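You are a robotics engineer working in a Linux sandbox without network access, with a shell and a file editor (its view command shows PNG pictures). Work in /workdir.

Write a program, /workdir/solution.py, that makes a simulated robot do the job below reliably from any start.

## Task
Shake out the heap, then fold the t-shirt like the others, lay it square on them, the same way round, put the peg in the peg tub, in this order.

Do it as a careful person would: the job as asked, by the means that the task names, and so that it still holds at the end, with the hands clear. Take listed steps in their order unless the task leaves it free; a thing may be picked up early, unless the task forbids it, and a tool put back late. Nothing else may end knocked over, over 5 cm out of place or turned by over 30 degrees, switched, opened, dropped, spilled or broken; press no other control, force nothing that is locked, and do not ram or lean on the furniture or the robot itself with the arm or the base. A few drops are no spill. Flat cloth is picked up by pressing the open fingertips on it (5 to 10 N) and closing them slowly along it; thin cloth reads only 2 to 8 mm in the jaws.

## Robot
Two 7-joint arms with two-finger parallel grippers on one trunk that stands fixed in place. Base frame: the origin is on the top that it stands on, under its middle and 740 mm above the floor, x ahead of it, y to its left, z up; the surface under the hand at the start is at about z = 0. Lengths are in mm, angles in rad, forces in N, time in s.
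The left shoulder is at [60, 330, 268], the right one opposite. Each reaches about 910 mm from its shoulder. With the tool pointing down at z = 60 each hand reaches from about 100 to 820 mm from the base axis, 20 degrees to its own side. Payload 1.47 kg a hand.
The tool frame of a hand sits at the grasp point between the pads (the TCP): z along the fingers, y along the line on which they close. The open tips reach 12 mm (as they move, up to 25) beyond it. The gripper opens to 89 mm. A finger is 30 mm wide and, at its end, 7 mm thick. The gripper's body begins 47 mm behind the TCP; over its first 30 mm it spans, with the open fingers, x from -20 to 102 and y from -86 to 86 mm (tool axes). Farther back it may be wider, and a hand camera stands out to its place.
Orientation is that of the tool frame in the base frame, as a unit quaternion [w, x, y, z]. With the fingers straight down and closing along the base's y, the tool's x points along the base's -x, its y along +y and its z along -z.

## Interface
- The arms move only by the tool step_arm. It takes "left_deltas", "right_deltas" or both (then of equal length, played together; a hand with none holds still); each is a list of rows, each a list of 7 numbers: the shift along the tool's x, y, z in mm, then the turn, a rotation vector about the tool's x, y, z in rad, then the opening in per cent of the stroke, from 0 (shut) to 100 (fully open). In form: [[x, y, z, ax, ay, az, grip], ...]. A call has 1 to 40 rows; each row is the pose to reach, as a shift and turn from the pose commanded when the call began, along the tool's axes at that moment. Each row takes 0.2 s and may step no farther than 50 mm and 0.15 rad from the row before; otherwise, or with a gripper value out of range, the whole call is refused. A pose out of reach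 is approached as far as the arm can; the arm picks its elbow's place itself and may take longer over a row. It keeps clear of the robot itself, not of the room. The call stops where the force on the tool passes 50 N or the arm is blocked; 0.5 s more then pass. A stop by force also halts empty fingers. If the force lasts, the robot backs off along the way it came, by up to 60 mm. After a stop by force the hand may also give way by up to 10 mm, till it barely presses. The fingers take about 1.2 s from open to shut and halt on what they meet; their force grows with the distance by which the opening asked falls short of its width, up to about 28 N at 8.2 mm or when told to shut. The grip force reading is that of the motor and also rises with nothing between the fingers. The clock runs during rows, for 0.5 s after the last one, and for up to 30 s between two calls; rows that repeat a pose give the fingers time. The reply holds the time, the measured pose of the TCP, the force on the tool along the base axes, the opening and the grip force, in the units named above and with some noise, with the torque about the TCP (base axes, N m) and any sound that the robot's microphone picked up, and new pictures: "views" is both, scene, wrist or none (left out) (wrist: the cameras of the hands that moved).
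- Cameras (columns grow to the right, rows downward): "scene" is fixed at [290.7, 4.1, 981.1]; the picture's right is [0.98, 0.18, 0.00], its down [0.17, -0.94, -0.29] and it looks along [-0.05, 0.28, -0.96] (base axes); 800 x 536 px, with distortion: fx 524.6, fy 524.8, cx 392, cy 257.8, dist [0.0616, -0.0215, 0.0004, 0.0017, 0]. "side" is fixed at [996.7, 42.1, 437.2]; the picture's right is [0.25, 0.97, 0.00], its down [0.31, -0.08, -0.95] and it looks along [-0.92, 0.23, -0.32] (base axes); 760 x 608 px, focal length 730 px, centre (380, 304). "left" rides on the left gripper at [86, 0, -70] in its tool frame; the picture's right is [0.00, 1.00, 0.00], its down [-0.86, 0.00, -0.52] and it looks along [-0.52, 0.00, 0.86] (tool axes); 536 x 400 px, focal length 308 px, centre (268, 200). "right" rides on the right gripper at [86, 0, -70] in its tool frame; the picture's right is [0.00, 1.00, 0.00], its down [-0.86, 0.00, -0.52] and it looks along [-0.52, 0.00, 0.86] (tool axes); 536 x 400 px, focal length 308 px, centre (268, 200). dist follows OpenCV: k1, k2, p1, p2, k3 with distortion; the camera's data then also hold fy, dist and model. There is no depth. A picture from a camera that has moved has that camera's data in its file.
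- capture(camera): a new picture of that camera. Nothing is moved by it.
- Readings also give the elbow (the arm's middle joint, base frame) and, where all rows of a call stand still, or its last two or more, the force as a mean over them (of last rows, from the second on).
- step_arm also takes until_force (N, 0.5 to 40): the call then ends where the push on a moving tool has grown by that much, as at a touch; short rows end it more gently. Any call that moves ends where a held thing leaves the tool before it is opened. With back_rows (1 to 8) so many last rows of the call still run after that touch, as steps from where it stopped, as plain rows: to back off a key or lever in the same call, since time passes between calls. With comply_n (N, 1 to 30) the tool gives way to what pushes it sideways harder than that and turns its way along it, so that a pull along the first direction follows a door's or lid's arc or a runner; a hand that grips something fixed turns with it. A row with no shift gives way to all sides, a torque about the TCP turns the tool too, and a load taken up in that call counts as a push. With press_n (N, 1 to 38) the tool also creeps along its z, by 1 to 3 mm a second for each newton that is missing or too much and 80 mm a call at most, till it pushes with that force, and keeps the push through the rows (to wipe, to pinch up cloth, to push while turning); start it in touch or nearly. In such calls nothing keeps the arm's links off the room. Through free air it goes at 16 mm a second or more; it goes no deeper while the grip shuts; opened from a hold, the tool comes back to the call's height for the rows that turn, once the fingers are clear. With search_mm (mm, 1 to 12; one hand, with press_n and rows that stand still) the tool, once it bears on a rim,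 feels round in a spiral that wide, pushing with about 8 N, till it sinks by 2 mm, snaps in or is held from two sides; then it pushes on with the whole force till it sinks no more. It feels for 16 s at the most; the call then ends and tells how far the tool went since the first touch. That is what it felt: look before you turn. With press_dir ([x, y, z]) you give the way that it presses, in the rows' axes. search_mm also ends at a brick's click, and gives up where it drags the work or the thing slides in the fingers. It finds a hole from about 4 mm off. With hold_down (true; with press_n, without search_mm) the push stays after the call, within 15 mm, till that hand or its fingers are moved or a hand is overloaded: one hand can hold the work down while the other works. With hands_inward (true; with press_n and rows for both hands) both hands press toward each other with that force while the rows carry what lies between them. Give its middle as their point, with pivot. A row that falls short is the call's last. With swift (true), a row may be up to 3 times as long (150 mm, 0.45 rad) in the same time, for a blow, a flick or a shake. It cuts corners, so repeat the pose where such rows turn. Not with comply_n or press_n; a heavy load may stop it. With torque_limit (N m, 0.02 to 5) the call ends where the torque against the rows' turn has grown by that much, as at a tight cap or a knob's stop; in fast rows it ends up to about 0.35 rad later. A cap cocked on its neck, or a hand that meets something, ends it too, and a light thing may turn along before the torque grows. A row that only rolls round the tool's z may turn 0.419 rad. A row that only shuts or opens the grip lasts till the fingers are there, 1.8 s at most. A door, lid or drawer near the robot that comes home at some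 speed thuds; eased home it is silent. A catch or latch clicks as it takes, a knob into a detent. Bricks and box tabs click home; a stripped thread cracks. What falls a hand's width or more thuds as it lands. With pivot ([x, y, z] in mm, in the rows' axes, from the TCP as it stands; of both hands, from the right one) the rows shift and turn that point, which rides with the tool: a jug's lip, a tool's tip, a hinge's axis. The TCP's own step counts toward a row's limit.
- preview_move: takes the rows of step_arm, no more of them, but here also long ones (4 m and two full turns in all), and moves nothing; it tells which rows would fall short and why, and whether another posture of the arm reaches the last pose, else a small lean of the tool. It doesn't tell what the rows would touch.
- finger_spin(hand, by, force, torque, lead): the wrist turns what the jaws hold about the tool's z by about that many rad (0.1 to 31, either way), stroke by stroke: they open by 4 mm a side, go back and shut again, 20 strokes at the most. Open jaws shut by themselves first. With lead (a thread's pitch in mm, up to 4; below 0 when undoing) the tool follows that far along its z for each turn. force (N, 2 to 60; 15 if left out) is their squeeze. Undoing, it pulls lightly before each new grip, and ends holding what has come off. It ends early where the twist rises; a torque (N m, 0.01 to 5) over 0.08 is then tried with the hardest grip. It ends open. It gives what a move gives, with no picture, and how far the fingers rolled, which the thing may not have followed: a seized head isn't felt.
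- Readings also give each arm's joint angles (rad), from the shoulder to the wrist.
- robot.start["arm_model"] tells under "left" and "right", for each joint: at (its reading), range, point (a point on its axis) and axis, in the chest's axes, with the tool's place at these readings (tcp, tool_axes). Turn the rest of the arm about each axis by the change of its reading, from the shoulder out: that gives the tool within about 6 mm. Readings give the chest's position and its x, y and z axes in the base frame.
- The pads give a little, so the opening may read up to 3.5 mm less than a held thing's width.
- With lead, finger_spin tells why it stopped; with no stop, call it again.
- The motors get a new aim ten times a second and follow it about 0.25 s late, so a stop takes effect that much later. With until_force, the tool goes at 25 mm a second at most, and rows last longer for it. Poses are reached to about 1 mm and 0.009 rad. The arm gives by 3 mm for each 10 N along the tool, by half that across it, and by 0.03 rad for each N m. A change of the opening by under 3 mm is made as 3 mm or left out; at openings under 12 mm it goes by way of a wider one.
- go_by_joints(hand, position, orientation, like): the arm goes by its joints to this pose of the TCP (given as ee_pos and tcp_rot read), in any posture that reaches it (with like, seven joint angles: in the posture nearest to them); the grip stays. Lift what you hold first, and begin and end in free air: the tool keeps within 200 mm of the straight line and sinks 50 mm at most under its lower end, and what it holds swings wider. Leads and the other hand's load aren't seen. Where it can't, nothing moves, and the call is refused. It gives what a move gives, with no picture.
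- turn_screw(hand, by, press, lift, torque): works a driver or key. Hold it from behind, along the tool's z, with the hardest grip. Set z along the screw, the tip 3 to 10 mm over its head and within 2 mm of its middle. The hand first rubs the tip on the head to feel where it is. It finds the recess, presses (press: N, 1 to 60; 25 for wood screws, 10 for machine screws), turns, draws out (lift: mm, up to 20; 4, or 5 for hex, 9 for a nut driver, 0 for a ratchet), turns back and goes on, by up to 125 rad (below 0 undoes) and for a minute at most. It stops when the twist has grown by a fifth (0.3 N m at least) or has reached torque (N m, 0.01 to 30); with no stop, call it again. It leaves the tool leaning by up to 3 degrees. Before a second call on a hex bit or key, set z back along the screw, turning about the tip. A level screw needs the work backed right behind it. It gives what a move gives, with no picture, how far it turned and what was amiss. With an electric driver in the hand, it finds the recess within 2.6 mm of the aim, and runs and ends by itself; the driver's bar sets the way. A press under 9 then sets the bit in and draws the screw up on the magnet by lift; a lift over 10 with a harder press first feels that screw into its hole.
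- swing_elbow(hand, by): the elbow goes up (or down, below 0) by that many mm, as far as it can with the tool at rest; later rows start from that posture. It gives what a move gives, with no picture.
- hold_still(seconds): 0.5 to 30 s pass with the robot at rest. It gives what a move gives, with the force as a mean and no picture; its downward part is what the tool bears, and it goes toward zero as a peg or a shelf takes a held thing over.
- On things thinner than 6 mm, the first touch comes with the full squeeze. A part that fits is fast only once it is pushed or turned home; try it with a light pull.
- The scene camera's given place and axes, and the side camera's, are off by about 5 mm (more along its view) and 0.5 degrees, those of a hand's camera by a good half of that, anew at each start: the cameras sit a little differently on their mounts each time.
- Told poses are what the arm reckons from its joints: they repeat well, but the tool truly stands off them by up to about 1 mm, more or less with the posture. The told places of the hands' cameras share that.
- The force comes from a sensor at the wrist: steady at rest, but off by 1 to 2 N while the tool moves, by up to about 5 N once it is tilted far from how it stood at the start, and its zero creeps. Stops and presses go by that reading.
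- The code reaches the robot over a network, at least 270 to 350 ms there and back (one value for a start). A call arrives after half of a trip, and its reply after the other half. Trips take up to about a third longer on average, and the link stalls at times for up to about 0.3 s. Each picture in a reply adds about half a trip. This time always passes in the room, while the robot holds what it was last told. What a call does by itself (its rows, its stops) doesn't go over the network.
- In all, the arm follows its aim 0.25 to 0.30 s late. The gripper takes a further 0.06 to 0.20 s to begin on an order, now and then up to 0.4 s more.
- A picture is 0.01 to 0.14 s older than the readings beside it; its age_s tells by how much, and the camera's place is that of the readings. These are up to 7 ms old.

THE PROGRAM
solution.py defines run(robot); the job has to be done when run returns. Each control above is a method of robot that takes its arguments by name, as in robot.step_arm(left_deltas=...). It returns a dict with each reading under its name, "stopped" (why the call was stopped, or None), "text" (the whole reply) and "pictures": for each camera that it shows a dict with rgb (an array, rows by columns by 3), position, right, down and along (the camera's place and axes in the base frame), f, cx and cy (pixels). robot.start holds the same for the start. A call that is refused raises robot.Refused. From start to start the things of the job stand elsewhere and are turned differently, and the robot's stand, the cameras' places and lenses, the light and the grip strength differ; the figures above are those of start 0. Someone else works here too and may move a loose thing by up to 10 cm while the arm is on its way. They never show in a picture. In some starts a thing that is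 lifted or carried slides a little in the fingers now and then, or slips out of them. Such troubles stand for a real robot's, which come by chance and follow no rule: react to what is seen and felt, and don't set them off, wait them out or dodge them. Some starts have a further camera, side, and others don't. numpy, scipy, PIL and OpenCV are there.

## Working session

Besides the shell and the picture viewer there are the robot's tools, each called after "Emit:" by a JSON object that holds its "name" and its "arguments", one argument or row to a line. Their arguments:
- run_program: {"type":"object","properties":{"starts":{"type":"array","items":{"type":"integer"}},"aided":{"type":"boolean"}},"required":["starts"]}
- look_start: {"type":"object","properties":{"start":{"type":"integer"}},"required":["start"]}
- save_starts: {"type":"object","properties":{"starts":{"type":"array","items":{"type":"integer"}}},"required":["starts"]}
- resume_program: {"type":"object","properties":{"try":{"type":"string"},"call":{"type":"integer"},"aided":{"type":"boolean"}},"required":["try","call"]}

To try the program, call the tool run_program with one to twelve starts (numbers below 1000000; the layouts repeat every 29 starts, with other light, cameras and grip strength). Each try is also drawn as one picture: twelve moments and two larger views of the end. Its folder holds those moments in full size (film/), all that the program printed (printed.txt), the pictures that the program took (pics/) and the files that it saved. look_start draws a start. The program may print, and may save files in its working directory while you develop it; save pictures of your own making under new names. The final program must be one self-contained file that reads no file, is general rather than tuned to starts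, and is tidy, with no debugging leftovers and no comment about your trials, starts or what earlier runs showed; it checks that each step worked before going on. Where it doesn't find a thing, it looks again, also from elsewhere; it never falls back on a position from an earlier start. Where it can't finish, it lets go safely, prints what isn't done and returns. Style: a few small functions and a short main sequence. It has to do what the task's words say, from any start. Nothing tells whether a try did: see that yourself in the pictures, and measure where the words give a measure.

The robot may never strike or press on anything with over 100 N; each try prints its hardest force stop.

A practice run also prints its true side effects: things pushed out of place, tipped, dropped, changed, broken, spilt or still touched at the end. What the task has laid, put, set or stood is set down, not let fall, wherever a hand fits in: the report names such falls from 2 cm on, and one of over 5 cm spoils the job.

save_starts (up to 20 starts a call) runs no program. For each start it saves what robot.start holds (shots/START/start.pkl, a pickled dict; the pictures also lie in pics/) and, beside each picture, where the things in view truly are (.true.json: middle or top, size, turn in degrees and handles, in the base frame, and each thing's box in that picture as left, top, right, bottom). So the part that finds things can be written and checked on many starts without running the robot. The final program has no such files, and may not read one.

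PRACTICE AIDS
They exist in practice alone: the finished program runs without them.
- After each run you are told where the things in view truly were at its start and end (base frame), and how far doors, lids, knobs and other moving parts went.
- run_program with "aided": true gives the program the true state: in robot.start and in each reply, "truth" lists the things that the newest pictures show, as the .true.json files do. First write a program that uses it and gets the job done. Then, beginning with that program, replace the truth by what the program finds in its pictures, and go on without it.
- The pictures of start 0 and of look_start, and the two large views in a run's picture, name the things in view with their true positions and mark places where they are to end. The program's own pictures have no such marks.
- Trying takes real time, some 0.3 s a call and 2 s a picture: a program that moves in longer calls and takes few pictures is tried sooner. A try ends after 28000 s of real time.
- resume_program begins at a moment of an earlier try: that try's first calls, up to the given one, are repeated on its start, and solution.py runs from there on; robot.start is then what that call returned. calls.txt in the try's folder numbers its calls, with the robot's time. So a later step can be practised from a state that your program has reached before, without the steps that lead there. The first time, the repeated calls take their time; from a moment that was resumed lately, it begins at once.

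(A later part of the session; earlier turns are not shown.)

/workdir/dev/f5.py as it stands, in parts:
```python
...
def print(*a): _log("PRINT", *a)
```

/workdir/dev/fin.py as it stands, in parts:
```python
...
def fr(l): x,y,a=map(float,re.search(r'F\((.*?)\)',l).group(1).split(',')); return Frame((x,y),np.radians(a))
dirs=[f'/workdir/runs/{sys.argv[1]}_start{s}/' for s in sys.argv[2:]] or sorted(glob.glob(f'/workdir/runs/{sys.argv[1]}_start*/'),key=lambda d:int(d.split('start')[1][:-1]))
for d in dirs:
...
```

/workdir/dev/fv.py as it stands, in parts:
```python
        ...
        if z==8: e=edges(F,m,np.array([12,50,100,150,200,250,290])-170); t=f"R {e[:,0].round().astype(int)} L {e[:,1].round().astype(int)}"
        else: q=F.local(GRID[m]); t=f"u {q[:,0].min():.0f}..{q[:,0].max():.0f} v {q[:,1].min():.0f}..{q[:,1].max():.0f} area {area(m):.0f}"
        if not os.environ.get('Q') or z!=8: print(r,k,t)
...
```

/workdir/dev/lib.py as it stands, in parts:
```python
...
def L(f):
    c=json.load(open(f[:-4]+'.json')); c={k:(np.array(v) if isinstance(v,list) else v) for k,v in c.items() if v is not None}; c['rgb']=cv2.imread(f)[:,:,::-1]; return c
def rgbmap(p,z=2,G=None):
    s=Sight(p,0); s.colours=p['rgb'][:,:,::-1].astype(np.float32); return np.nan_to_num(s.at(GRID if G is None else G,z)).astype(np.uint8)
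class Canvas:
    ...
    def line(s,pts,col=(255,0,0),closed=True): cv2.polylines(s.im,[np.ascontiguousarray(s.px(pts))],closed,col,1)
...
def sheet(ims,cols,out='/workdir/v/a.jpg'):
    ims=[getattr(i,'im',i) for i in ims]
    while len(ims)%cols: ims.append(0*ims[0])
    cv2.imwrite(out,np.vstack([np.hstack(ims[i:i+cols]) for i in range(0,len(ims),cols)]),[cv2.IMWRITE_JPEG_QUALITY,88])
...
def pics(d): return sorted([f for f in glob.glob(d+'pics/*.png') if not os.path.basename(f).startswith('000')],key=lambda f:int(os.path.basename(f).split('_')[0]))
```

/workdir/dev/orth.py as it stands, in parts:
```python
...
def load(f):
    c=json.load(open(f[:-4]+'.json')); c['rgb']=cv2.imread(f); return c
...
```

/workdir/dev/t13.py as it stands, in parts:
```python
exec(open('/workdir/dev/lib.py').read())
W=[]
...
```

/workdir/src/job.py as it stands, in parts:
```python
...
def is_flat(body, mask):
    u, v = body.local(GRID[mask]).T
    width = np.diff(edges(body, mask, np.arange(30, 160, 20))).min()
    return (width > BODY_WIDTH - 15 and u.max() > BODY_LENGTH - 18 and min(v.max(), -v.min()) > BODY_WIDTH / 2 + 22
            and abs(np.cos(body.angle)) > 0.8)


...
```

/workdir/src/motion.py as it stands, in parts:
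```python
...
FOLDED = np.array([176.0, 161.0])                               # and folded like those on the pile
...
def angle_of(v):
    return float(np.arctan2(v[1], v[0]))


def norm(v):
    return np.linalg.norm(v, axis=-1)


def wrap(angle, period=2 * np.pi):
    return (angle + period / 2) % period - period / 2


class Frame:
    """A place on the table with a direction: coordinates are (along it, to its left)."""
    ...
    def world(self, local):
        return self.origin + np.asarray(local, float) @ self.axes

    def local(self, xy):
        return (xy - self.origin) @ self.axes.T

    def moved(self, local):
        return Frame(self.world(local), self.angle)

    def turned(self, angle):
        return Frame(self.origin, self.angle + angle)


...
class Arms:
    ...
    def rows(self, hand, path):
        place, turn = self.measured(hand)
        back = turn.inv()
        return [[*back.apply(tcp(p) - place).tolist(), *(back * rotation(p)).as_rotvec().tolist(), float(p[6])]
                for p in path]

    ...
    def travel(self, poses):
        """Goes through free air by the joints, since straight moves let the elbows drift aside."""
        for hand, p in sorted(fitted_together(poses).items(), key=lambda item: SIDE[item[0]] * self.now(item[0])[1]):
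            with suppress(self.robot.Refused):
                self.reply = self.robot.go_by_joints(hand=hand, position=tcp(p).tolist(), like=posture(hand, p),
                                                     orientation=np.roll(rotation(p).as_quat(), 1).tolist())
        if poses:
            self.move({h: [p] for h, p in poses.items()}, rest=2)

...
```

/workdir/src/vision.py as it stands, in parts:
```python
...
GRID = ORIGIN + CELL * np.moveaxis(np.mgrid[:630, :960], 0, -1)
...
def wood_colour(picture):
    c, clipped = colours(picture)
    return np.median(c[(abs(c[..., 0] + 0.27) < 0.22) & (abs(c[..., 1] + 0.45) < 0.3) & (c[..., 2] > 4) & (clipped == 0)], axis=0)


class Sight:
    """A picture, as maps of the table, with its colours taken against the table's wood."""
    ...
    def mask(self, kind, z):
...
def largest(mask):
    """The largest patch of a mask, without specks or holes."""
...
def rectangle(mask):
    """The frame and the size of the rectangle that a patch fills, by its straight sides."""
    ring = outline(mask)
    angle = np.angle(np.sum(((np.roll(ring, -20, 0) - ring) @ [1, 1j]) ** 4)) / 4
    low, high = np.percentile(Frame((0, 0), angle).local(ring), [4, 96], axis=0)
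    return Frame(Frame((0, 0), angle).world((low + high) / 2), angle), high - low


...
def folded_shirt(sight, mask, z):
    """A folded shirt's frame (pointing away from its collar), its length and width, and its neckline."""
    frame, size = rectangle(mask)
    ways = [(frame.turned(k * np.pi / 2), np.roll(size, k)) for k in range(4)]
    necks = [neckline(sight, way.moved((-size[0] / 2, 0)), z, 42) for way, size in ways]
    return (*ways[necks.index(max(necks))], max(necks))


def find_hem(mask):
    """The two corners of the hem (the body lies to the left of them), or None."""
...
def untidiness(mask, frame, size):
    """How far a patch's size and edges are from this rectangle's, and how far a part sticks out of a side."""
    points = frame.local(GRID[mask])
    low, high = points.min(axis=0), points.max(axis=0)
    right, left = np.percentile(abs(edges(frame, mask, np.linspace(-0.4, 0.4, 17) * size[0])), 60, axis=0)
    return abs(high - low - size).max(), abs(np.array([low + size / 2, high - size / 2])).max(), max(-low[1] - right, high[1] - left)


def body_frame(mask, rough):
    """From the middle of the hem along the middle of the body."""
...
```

View /workdir/v/e1.jpg

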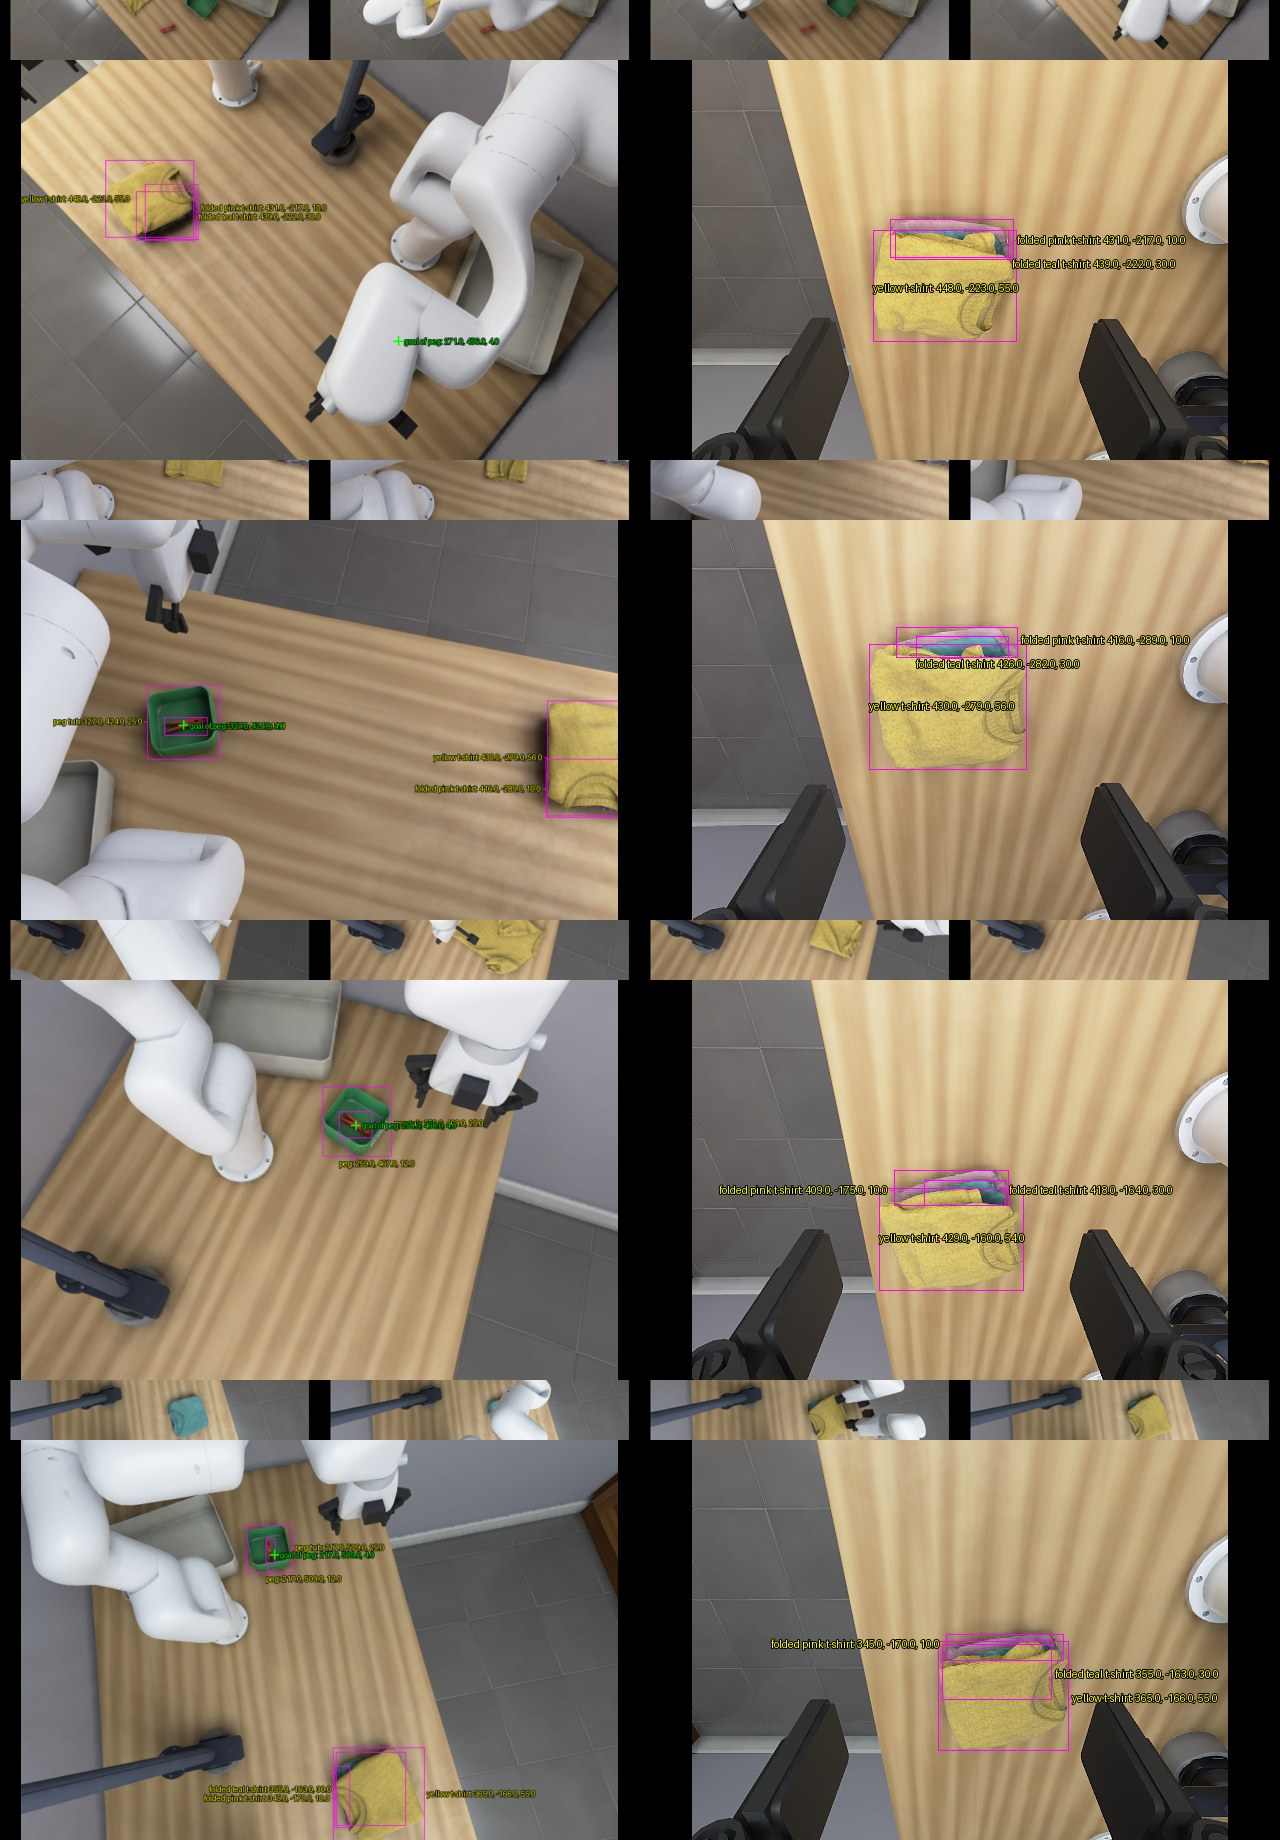

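View /workdir/v/e2.jpg

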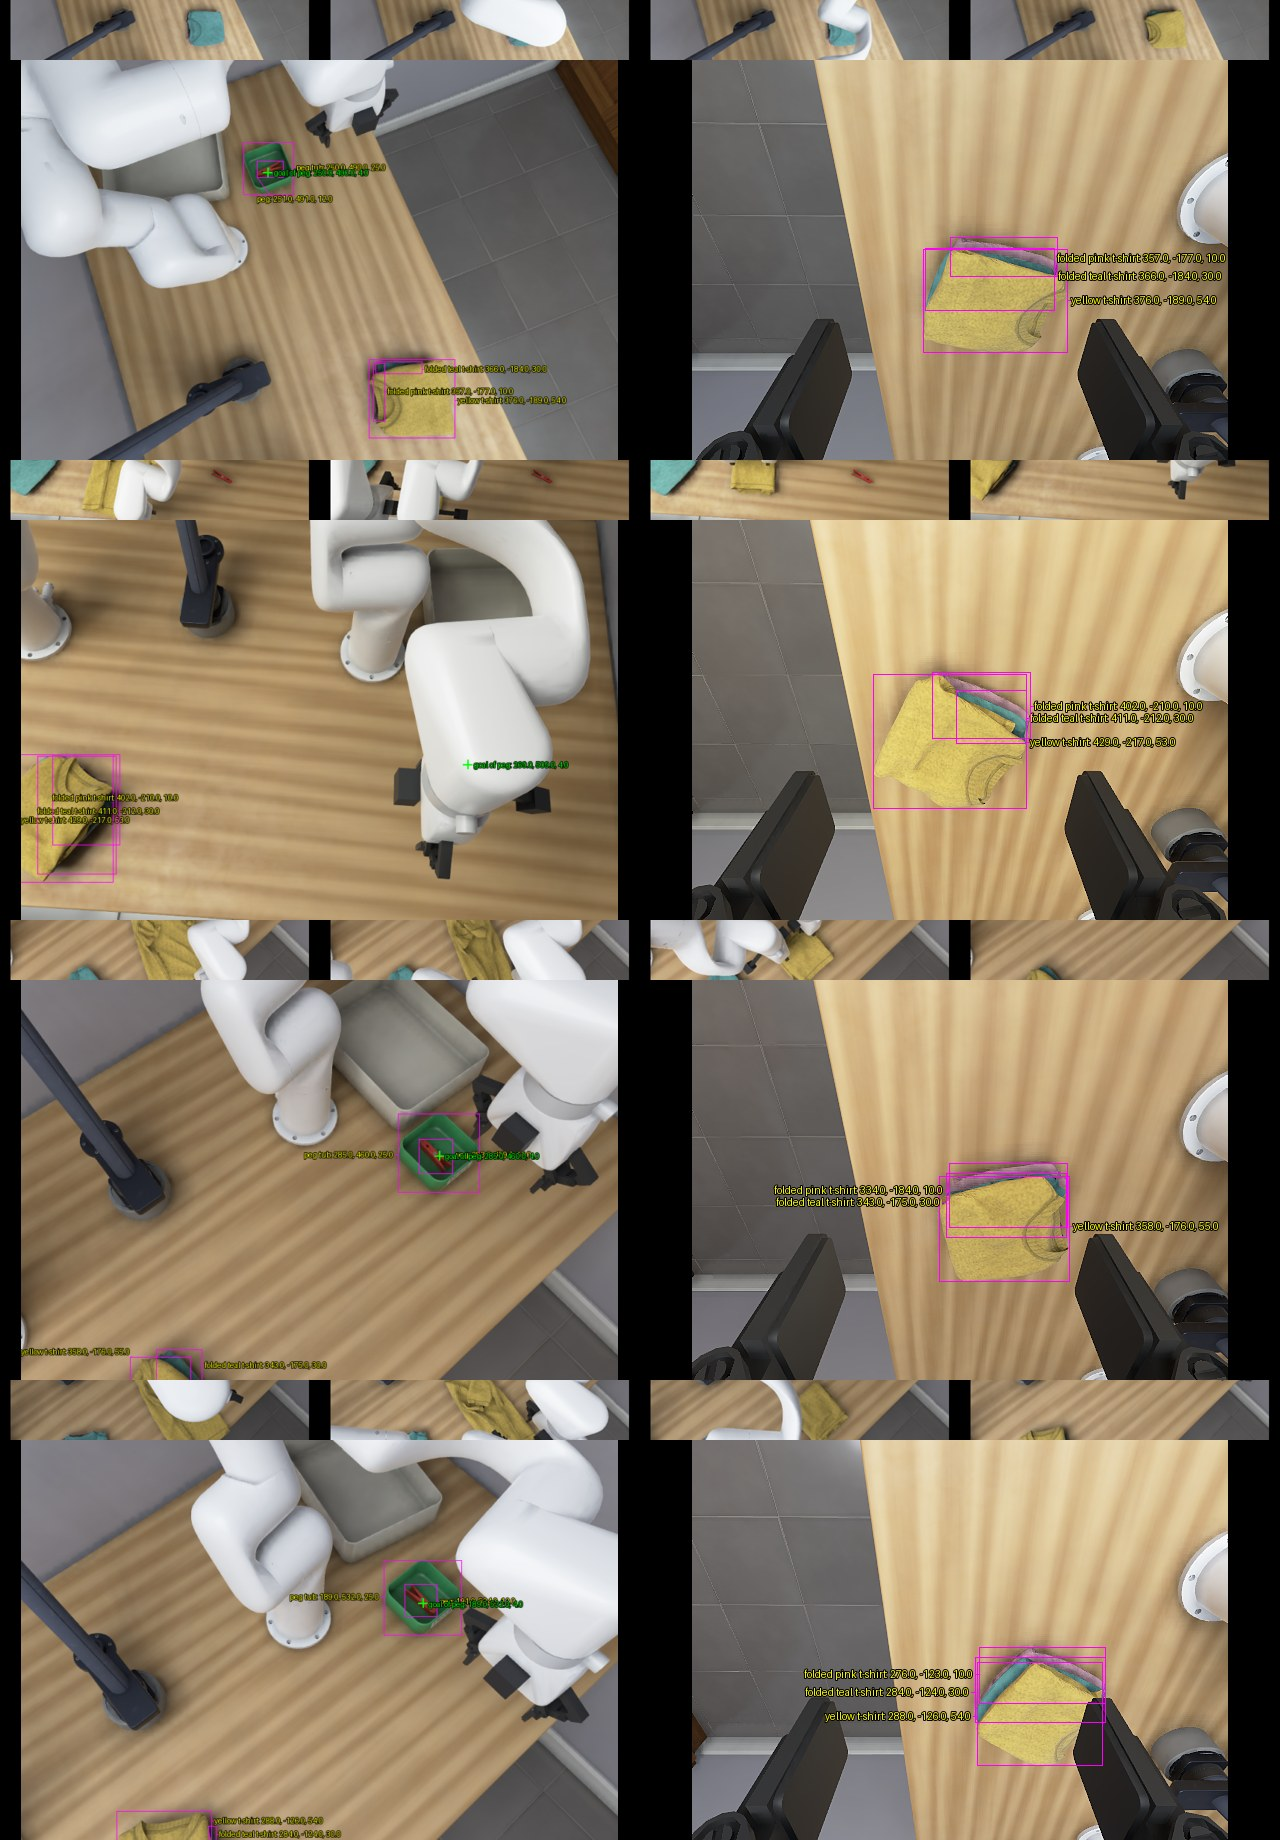

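View /workdir/v/e3.jpg

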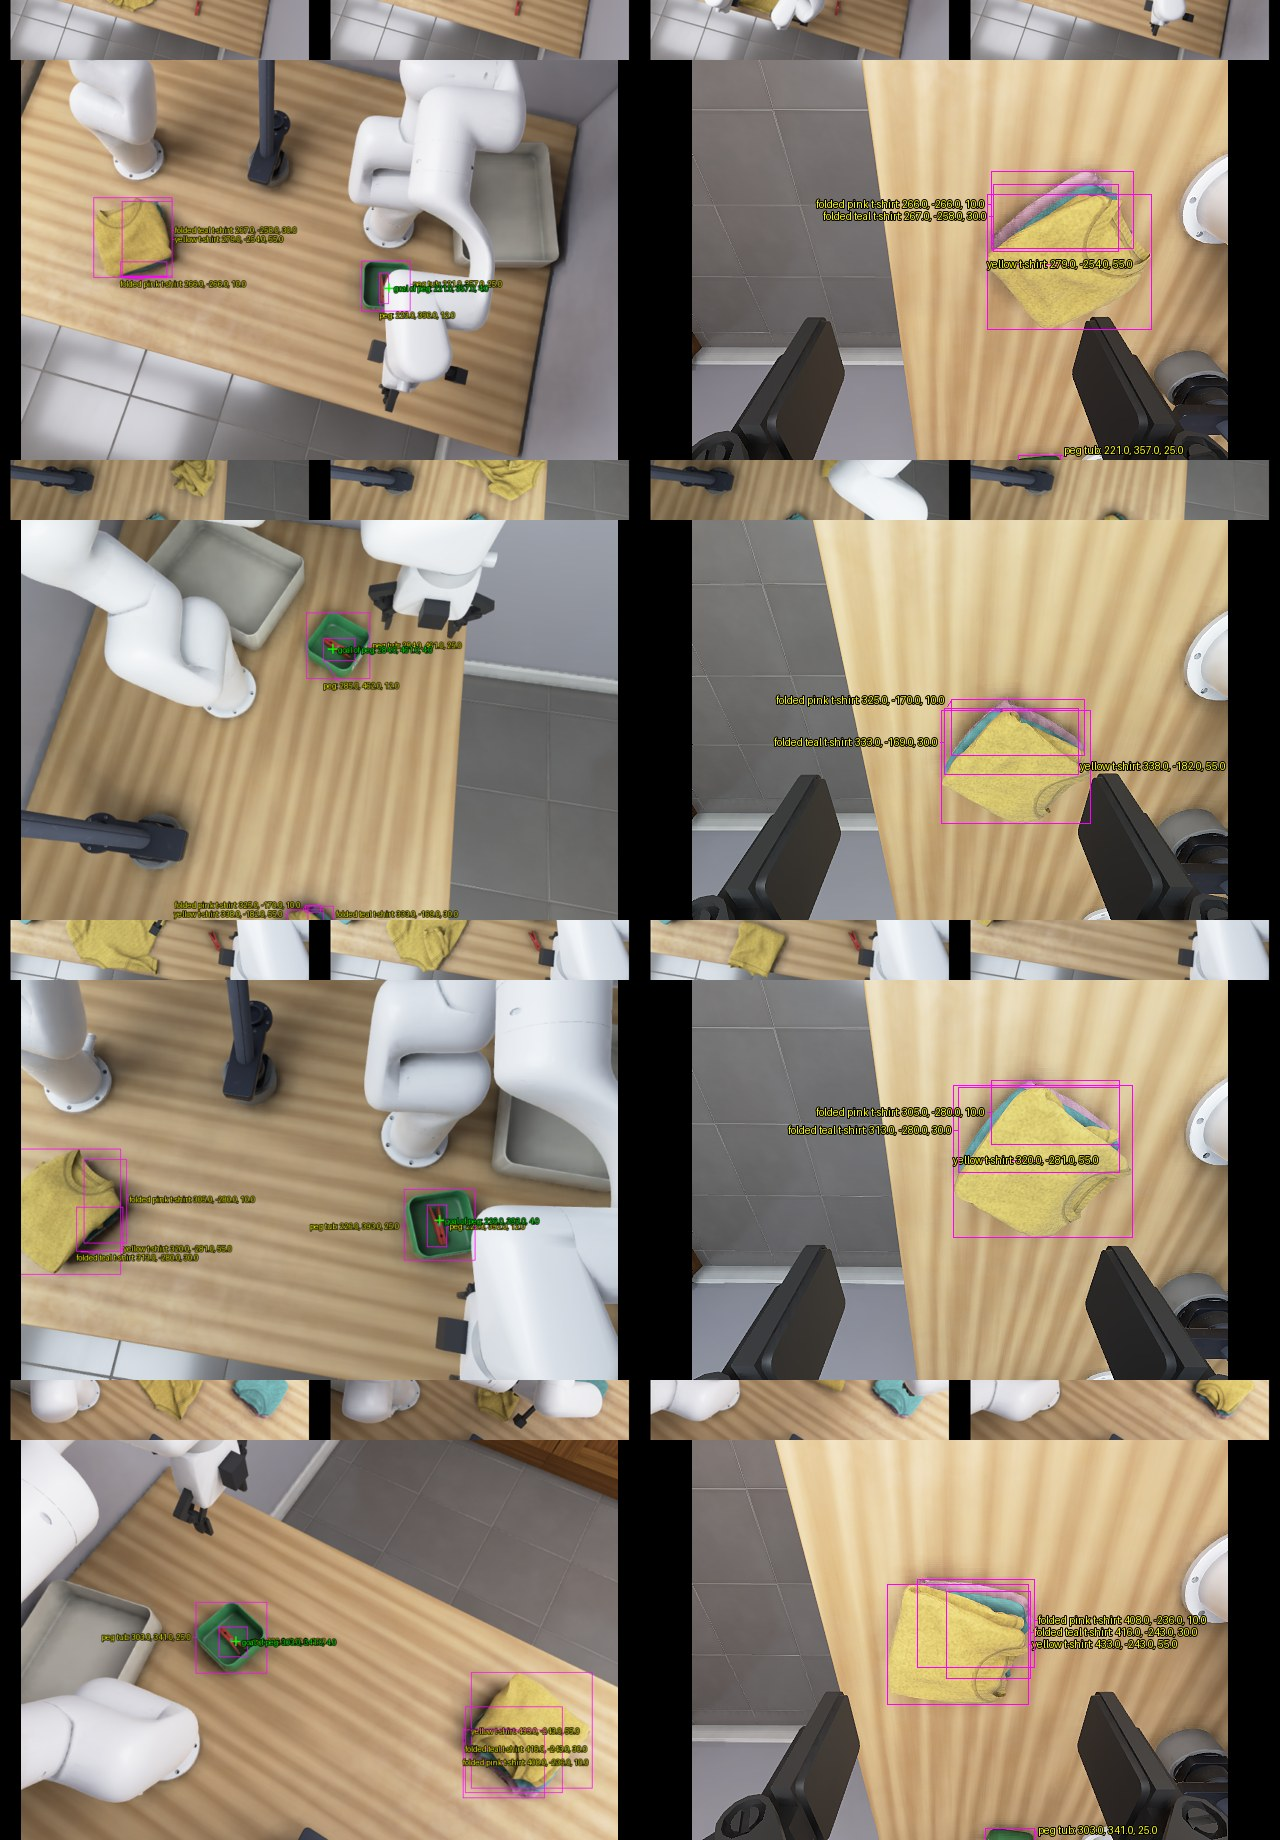

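```bash
cd /workdir && cat dev/lib.py; cat runs/053_start200/calls.txt | tail -40; cat runs/053_start200/printed.txt
```

```text
import pickle,glob,json,sys,re,os
for f in ('motion','vision','job'): exec(open(f'/workdir/src/{f}.py').read())
def P(f): return pickle.load(open(f,'rb'))
def L(f):
    c=json.load(open(f[:-4]+'.json')); c={k:(np.array(v) if isinstance(v,list) else v) for k,v in c.items() if v is not None}; c['rgb']=cv2.imread(f)[:,:,::-1]; return c
def rgbmap(p,z=2,G=None):
    s=Sight(p,0); s.colours=p['rgb'][:,:,::-1].astype(np.float32); return np.nan_to_num(s.at(GRID if G is None else G,z)).astype(np.uint8)
class Canvas:
    def __init__(s,p,c,half,res=.8,z=2):
        s.c,s.half,s.res=np.array(c,float),half,res; n=int(2*half/res)
        G=s.c+half-res*np.moveaxis(np.mgrid[:n,:n],0,-1); s.im=rgbmap(p,z,G).copy()
    def px(s,xy): return np.round((s.c+s.half-np.asarray(xy))/s.res).astype(np.int32)[...,::-1]
    def line(s,pts,col=(255,0,0),closed=True): cv2.polylines(s.im,[np.ascontiguousarray(s.px(pts))],closed,col,1)
    def dot(s,xy,col=(0,0,255),t='',r=3): q=tuple(int(v) for v in s.px(xy)); cv2.circle(s.im,q,r,col,-1); cv2.putText(s.im,t,(q[0]+4,q[1]),0,.42,col,1)
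    def text(s,t,row=0): cv2.putText(s.im,t,(3,14+15*row),0,.45,(0,0,255),1)
def sheet(ims,cols,out='/workdir/v/a.jpg'):
    ims=[getattr(i,'im',i) for i in ims]
    while len(ims)%cols: ims.append(0*ims[0])
    cv2.imwrite(out,np.vstack([np.hstack(ims[i:i+cols]) for i in range(0,len(ims),cols)]),[cv2.IMWRITE_JPEG_QUALITY,88])
def truth0(s):
    T={}
    for cam in ('scene','side','left','right'):
        for t in [v for v in json.load(open(f'/workdir/shots/{s%29}/pics/000_{cam}.true.json')).values() if isinstance(v,list)][0]:
            if 'centre' in t: T[t['name']]=t
    return T
def pics(d): return sorted([f for f in glob.glob(d+'pics/*.png') if not os.path.basename(f).startswith('000')],key=lambda f:int(os.path.basename(f).split('_')[0]))
238 571.4 s step_arm
239 574.2 s go_by_joints
240 576.4 s step_arm
241 576.7 s capture
242 579.0 s go_by_joints
243 580.9 s go_by_joints
244 582.9 s step_arm
245 584.8 s step_arm
246 587.8 s step_arm
247 593.0 s step_arm
248 598.5 s step_arm
249 603.1 s step_arm
250 607.3 s step_arm
251 609.9 s go_by_joints
252 611.4 s step_arm
253 613.3 s go_by_joints
254 615.3 s step_arm
255 615.6 s capture
256 618.3 s go_by_joints
257 619.7 s step_arm
258 622.0 s go_by_joints
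259 623.4 s step_arm
260 623.8 s capture
261 626.8 s go_by_joints
262 629.0 s step_arm
263 629.4 s capture
264 631.8 s go_by_joints
265 633.2 s step_arm
266 635.3 s step_arm
267 635.6 s capture
268 638.2 s step_arm
269 640.4 s step_arm
270 643.5 s step_arm
271 647.6 s step_arm
272 651.1 s step_arm
273 652.6 s go_by_joints
274 654.1 s step_arm
275 654.4 s capture
276 657.4 s go_by_joints
277 658.8 s step_arm
```

```bash
cd /workdir && ls runs/053_start200 && cat > dev/meas.py <<'EOF'
# meas.py RUN start:x,y,turn ... : overhead picture of the shirt on the pile against the true top shirt of the pile
exec(open('/workdir/dev/lib.py').read())
PX=400; half=140; rows=[]
for a in sys.argv[2:]:
    s,t=a.split(':'); x,y,turn=map(float,t.split(',')); d=f'/workdir/runs/{sys.argv[1]}_start{s}/'
    F=Frame((x,y),np.radians(turn-90)); fs=[f for f in pics(d) if 'left' in f or 'right' in f]
    wood={c:wood_colour(L([f for f in fs if c in f][0])) for c in ('left','right')}
    for f in fs[::-1]:
        p=L(f)
        if norm(p['position'][:2]-F.origin)<190 and abs(p['position'][2]-430)<25: break
    sg=Sight(p,wood['left' if 'left' in f else 'right']); m=largest(sg.mask('shirt',50)); q=F.local(GRID[m])
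    laid,size,(shows,aside)=folded_shirt(sg,m,62)
    print(s,os.path.basename(f),f"u {q[:,0].min():.0f}..{q[:,0].max():.0f} v {q[:,1].min():.0f}..{q[:,1].max():.0f}",'size/edge/out',np.round(untidiness(m,F,FOLDED)),'rect',size.round(),'turn %.0f'%np.degrees(wrap(laid.angle-F.angle)),'collar %.2f %.0f'%(shows,F.local(laid.world((-size[0]/2,aside)))[1]))
    S=2*half/PX; G=F.turned(np.pi).world(half-S*np.moveaxis(np.mgrid[:PX,:PX],0,-1)); im=rgbmap(p,52,G).copy()
    for (a_,b_),col in (((88,80.5),(255,0,0)),((113,105.5),(0,0,255))):
        cv2.rectangle(im,(int((half-b_)/S),int((half-a_)/S)),(int((half+b_)/S),int((half+a_)/S)),col,1)
    cv2.putText(im,s,(3,16),0,.6,(0,0,255)); rows.append(im)
sheet(rows,4)
EOF
python3 dev/meas.py 053 200:439,-222,82 201:426,-282,96 202:418,-164,102 203:355,-163,96 204:366,-184,72 205:411,-212,61 206:343,-175,98 207:284,-124,59 208:267,-258,125 209:333,-169,55 210:313,-280,56 211:416,-243,77
```

```text
calls.txt
film
film.png
pics
printed.txt
solution.py
200 299_right.png u -98..87 v -87..88 size/edge/out [14. 10.  8.] rect [176. 170.] turn -3 collar 1.00 25
201 192_right.png u -96..88 v -83..89 size/edge/out [12.  9.  5.] rect [178. 168.] turn -3 collar 1.00 13
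202 247_right.png u -94..89 v -86..83 size/edge/out [8. 6. 5.] rect [178. 164.] turn 0 collar 0.97 20
203 199_right.png u -93..83 v -96..83 size/edge/out [18. 15.  9.] rect [171. 168.] turn 6 collar 1.00 -16
204 200_right.png u -97..86 v -81..84 size/edge/out [7. 9. 5.] rect [177. 161.] turn 3 collar 1.00 -9
205 204_right.png u -88..99 v -90..84 size/edge/out [13. 11. 12.] rect [180. 165.] turn -1 collar 1.00 13
206 200_right.png u -85..91 v -86..74 size/edge/out [1. 6. 2.] rect [168. 160.] turn 4 collar 1.00 -11
207 199_right.png u -95..84 v -84..80 size/edge/out [3. 7. 3.] rect [173. 161.] turn 0 collar 1.00 5
208 702_right.png u -85..91 v -86..80 size/edge/out [5. 5. 2.] rect [168. 164.] turn 2 collar 0.99 -12
209 369_right.png u -97..88 v -89..73 size/edge/out [9. 9. 4.] rect [177. 159.] turn 0 collar 1.00 -14
210 226_right.png u -99..85 v -84..91 size/edge/out [14. 11.  9.] rect [179. 170.] turn -1 collar 1.00 -4
211 201_right.png u -89..87 v -78..84 size/edge/out [1. 3. 5.] rect [168. 158.] turn 1 collar 0.97 17
```

View /workdir/v/a.jpg

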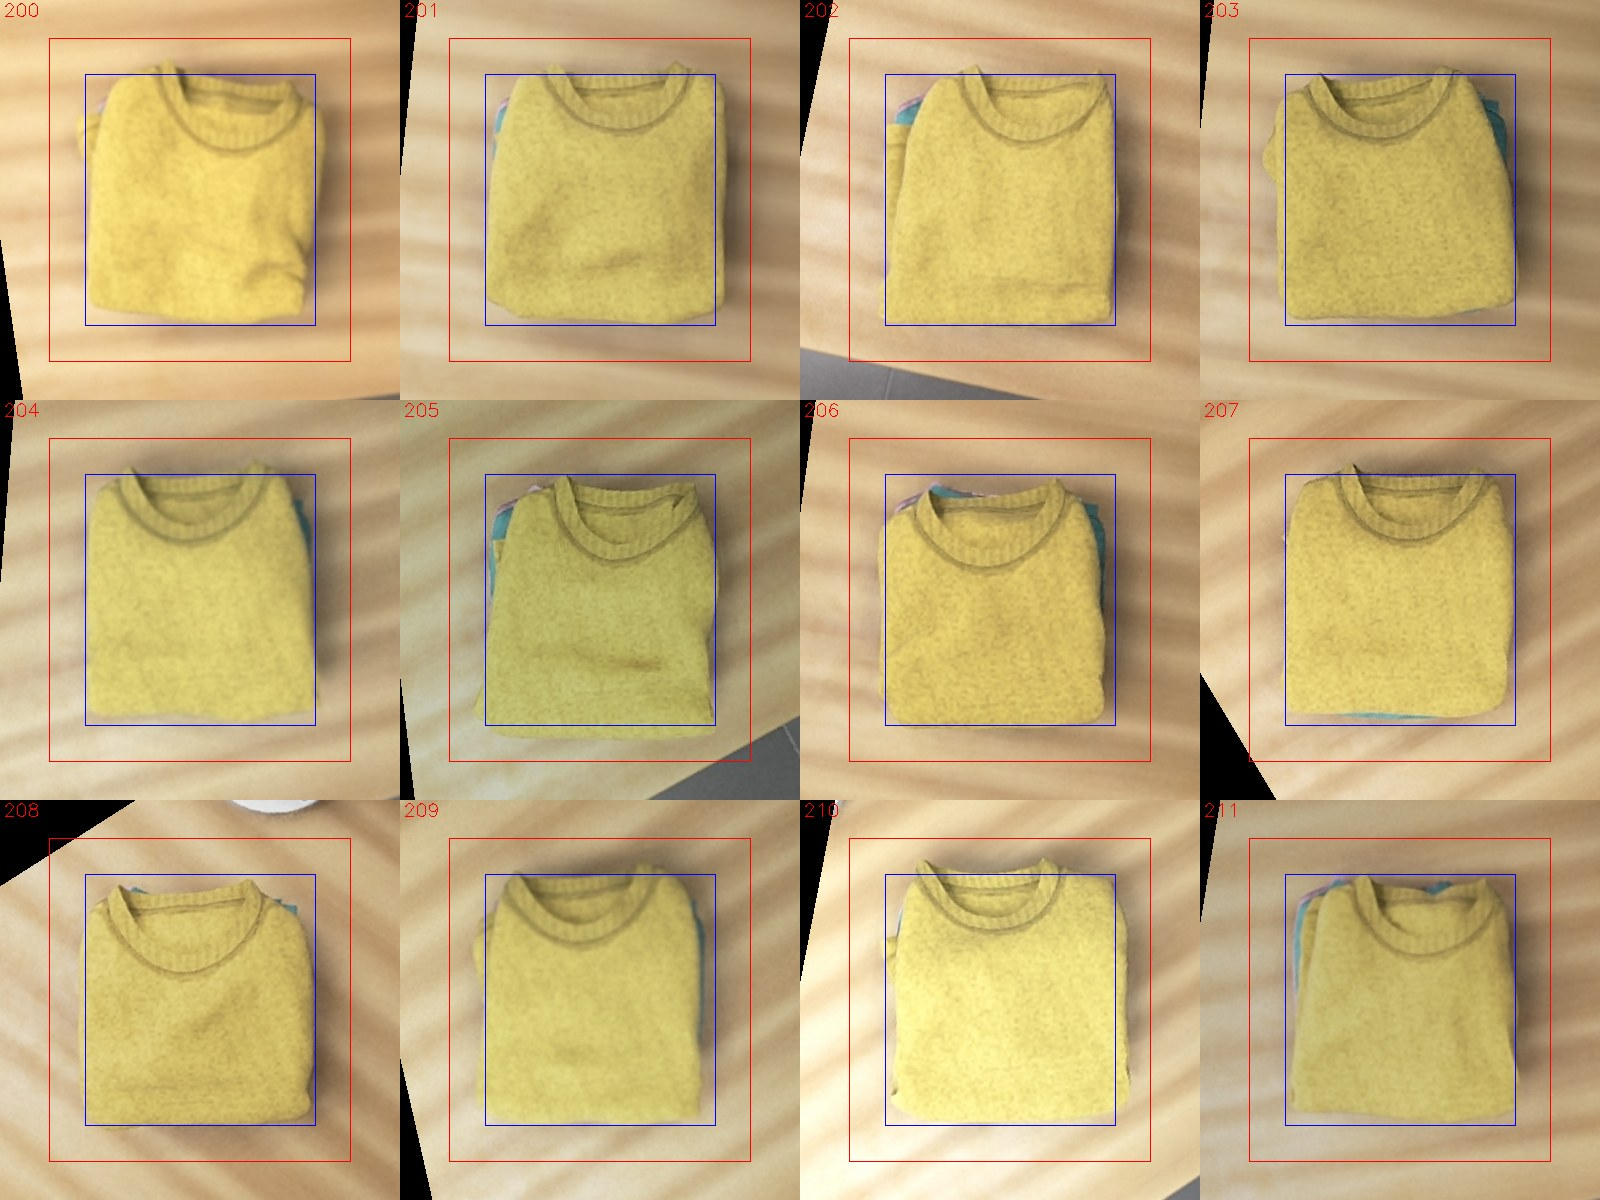

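```bash
cd /workdir && for s in $(seq 200 211); do echo "== $s $(stat -c %y runs/053_start$s/film.png | cut -c12-19) $(grep -c . runs/053_start$s/calls.txt)"; grep -v step_arm runs/053_start$s/calls.txt | grep -v -E 'go_by_joints$|capture$' | head; done; grep -h -o 'step_arm.*' runs/053_start*/calls.txt | sort | uniq -c | sort -rn | head
```

```text
== 200 00:00:00 277
== 201 00:00:00 178
== 202 00:00:00 226
== 203 00:00:00 198
== 204 00:00:00 184
== 205 00:00:00 187
== 206 00:00:00 183
== 207 00:00:00 183
== 208 00:00:00 658
== 209 00:00:00 340
== 210 00:00:00 208
== 211 00:00:00 185
   1767 step_arm
```

```bash
cd /workdir && cat > dev/seq.py <<'EOF'
# seq.py RUN starts : flat, each fold, packet, on pile (no log needed), in the flat body frame
exec(open('/workdir/dev/lib.py').read())
PX=int(os.environ.get('H',230)); half=205; rows=[]; NC=7
for s in sys.argv[2:]:
    d=f'/workdir/runs/{sys.argv[1]}_start{s}/'; fs=[f for f in pics(d) if 'left' in f or 'right' in f]
    wood={c:wood_colour(L([f for f in fs if c in f][0])) for c in ('left','right')}
    H=[json.load(open(f[:-4]+'.json'))['position'][2] for f in fs]
    def SG(i): return Sight(L(fs[i]),wood['left' if 'left' in fs[i] else 'right'])
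    packs=[i for i in range(1,len(fs)) if abs(H[i]-402)<8 and H[i-1]>480]
    for pk in packs:
        seq=[]; body=None
        for i in range(pk-1,max(pk-9,0),-1):
            m=largest(SG(i).mask('shirt',3)); seq.insert(0,i); hem=find_hem(m) if m.any() else None
            if hem is not None:
                b=body_frame(m,Frame(hem.mean(axis=0),angle_of(hem[1]-hem[0])+np.pi/2))
                if is_flat(b,m): body=b; break
        if body is None: continue
        F=body.moved((170,0)); S=2*half/PX; G=F.world(half-S*np.moveaxis(np.mgrid[:PX,:PX],0,-1)); ims=[]
        for i in seq[:NC-2]+[pk]:
            im=rgbmap(L(fs[i]),22 if i==pk else 6,G).copy()
            for v in (-75,0,75): cv2.line(im,(int((half-v)/S),0),(int((half-v)/S),PX if v else 25),(255,0,0),1)
            cv2.putText(im,f'{s} {np.degrees(body.angle):.0f}',(3,PX-5),0,.45,(0,0,255)); ims.append(im)
        while len(ims)<NC-1: ims.insert(-1,0*ims[0])
        fin=[i for i in range(pk+1,min(pk+6,len(fs))) if abs(H[i]-430)<12]
        if fin:
            sg=SG(fin[0]); laid,size,(shows,aside)=folded_shirt(sg,largest(sg.mask('shirt',50)),62)
            G=laid.turned(np.pi).world((half-S*np.moveaxis(np.mgrid[:PX,:PX],0,-1))*.6); im=rgbmap(L(fs[fin[0]]),55,G)[:,::-1].copy()
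            cv2.putText(im,f'{aside:.0f} mirrored',(3,PX-5),0,.45,(0,0,255)); ims.append(im)
        else: ims.append(0*ims[0])
        rows+=ims
sheet(rows,NC)
EOF
python3 dev/seq.py 053 200 201 202 203 204 205 206 && cp v/a.jpg v/s1.jpg && python3 dev/seq.py 053 207 208 209 210 211 && cp v/a.jpg v/s2.jpg && echo ok
```

```text
ok
```

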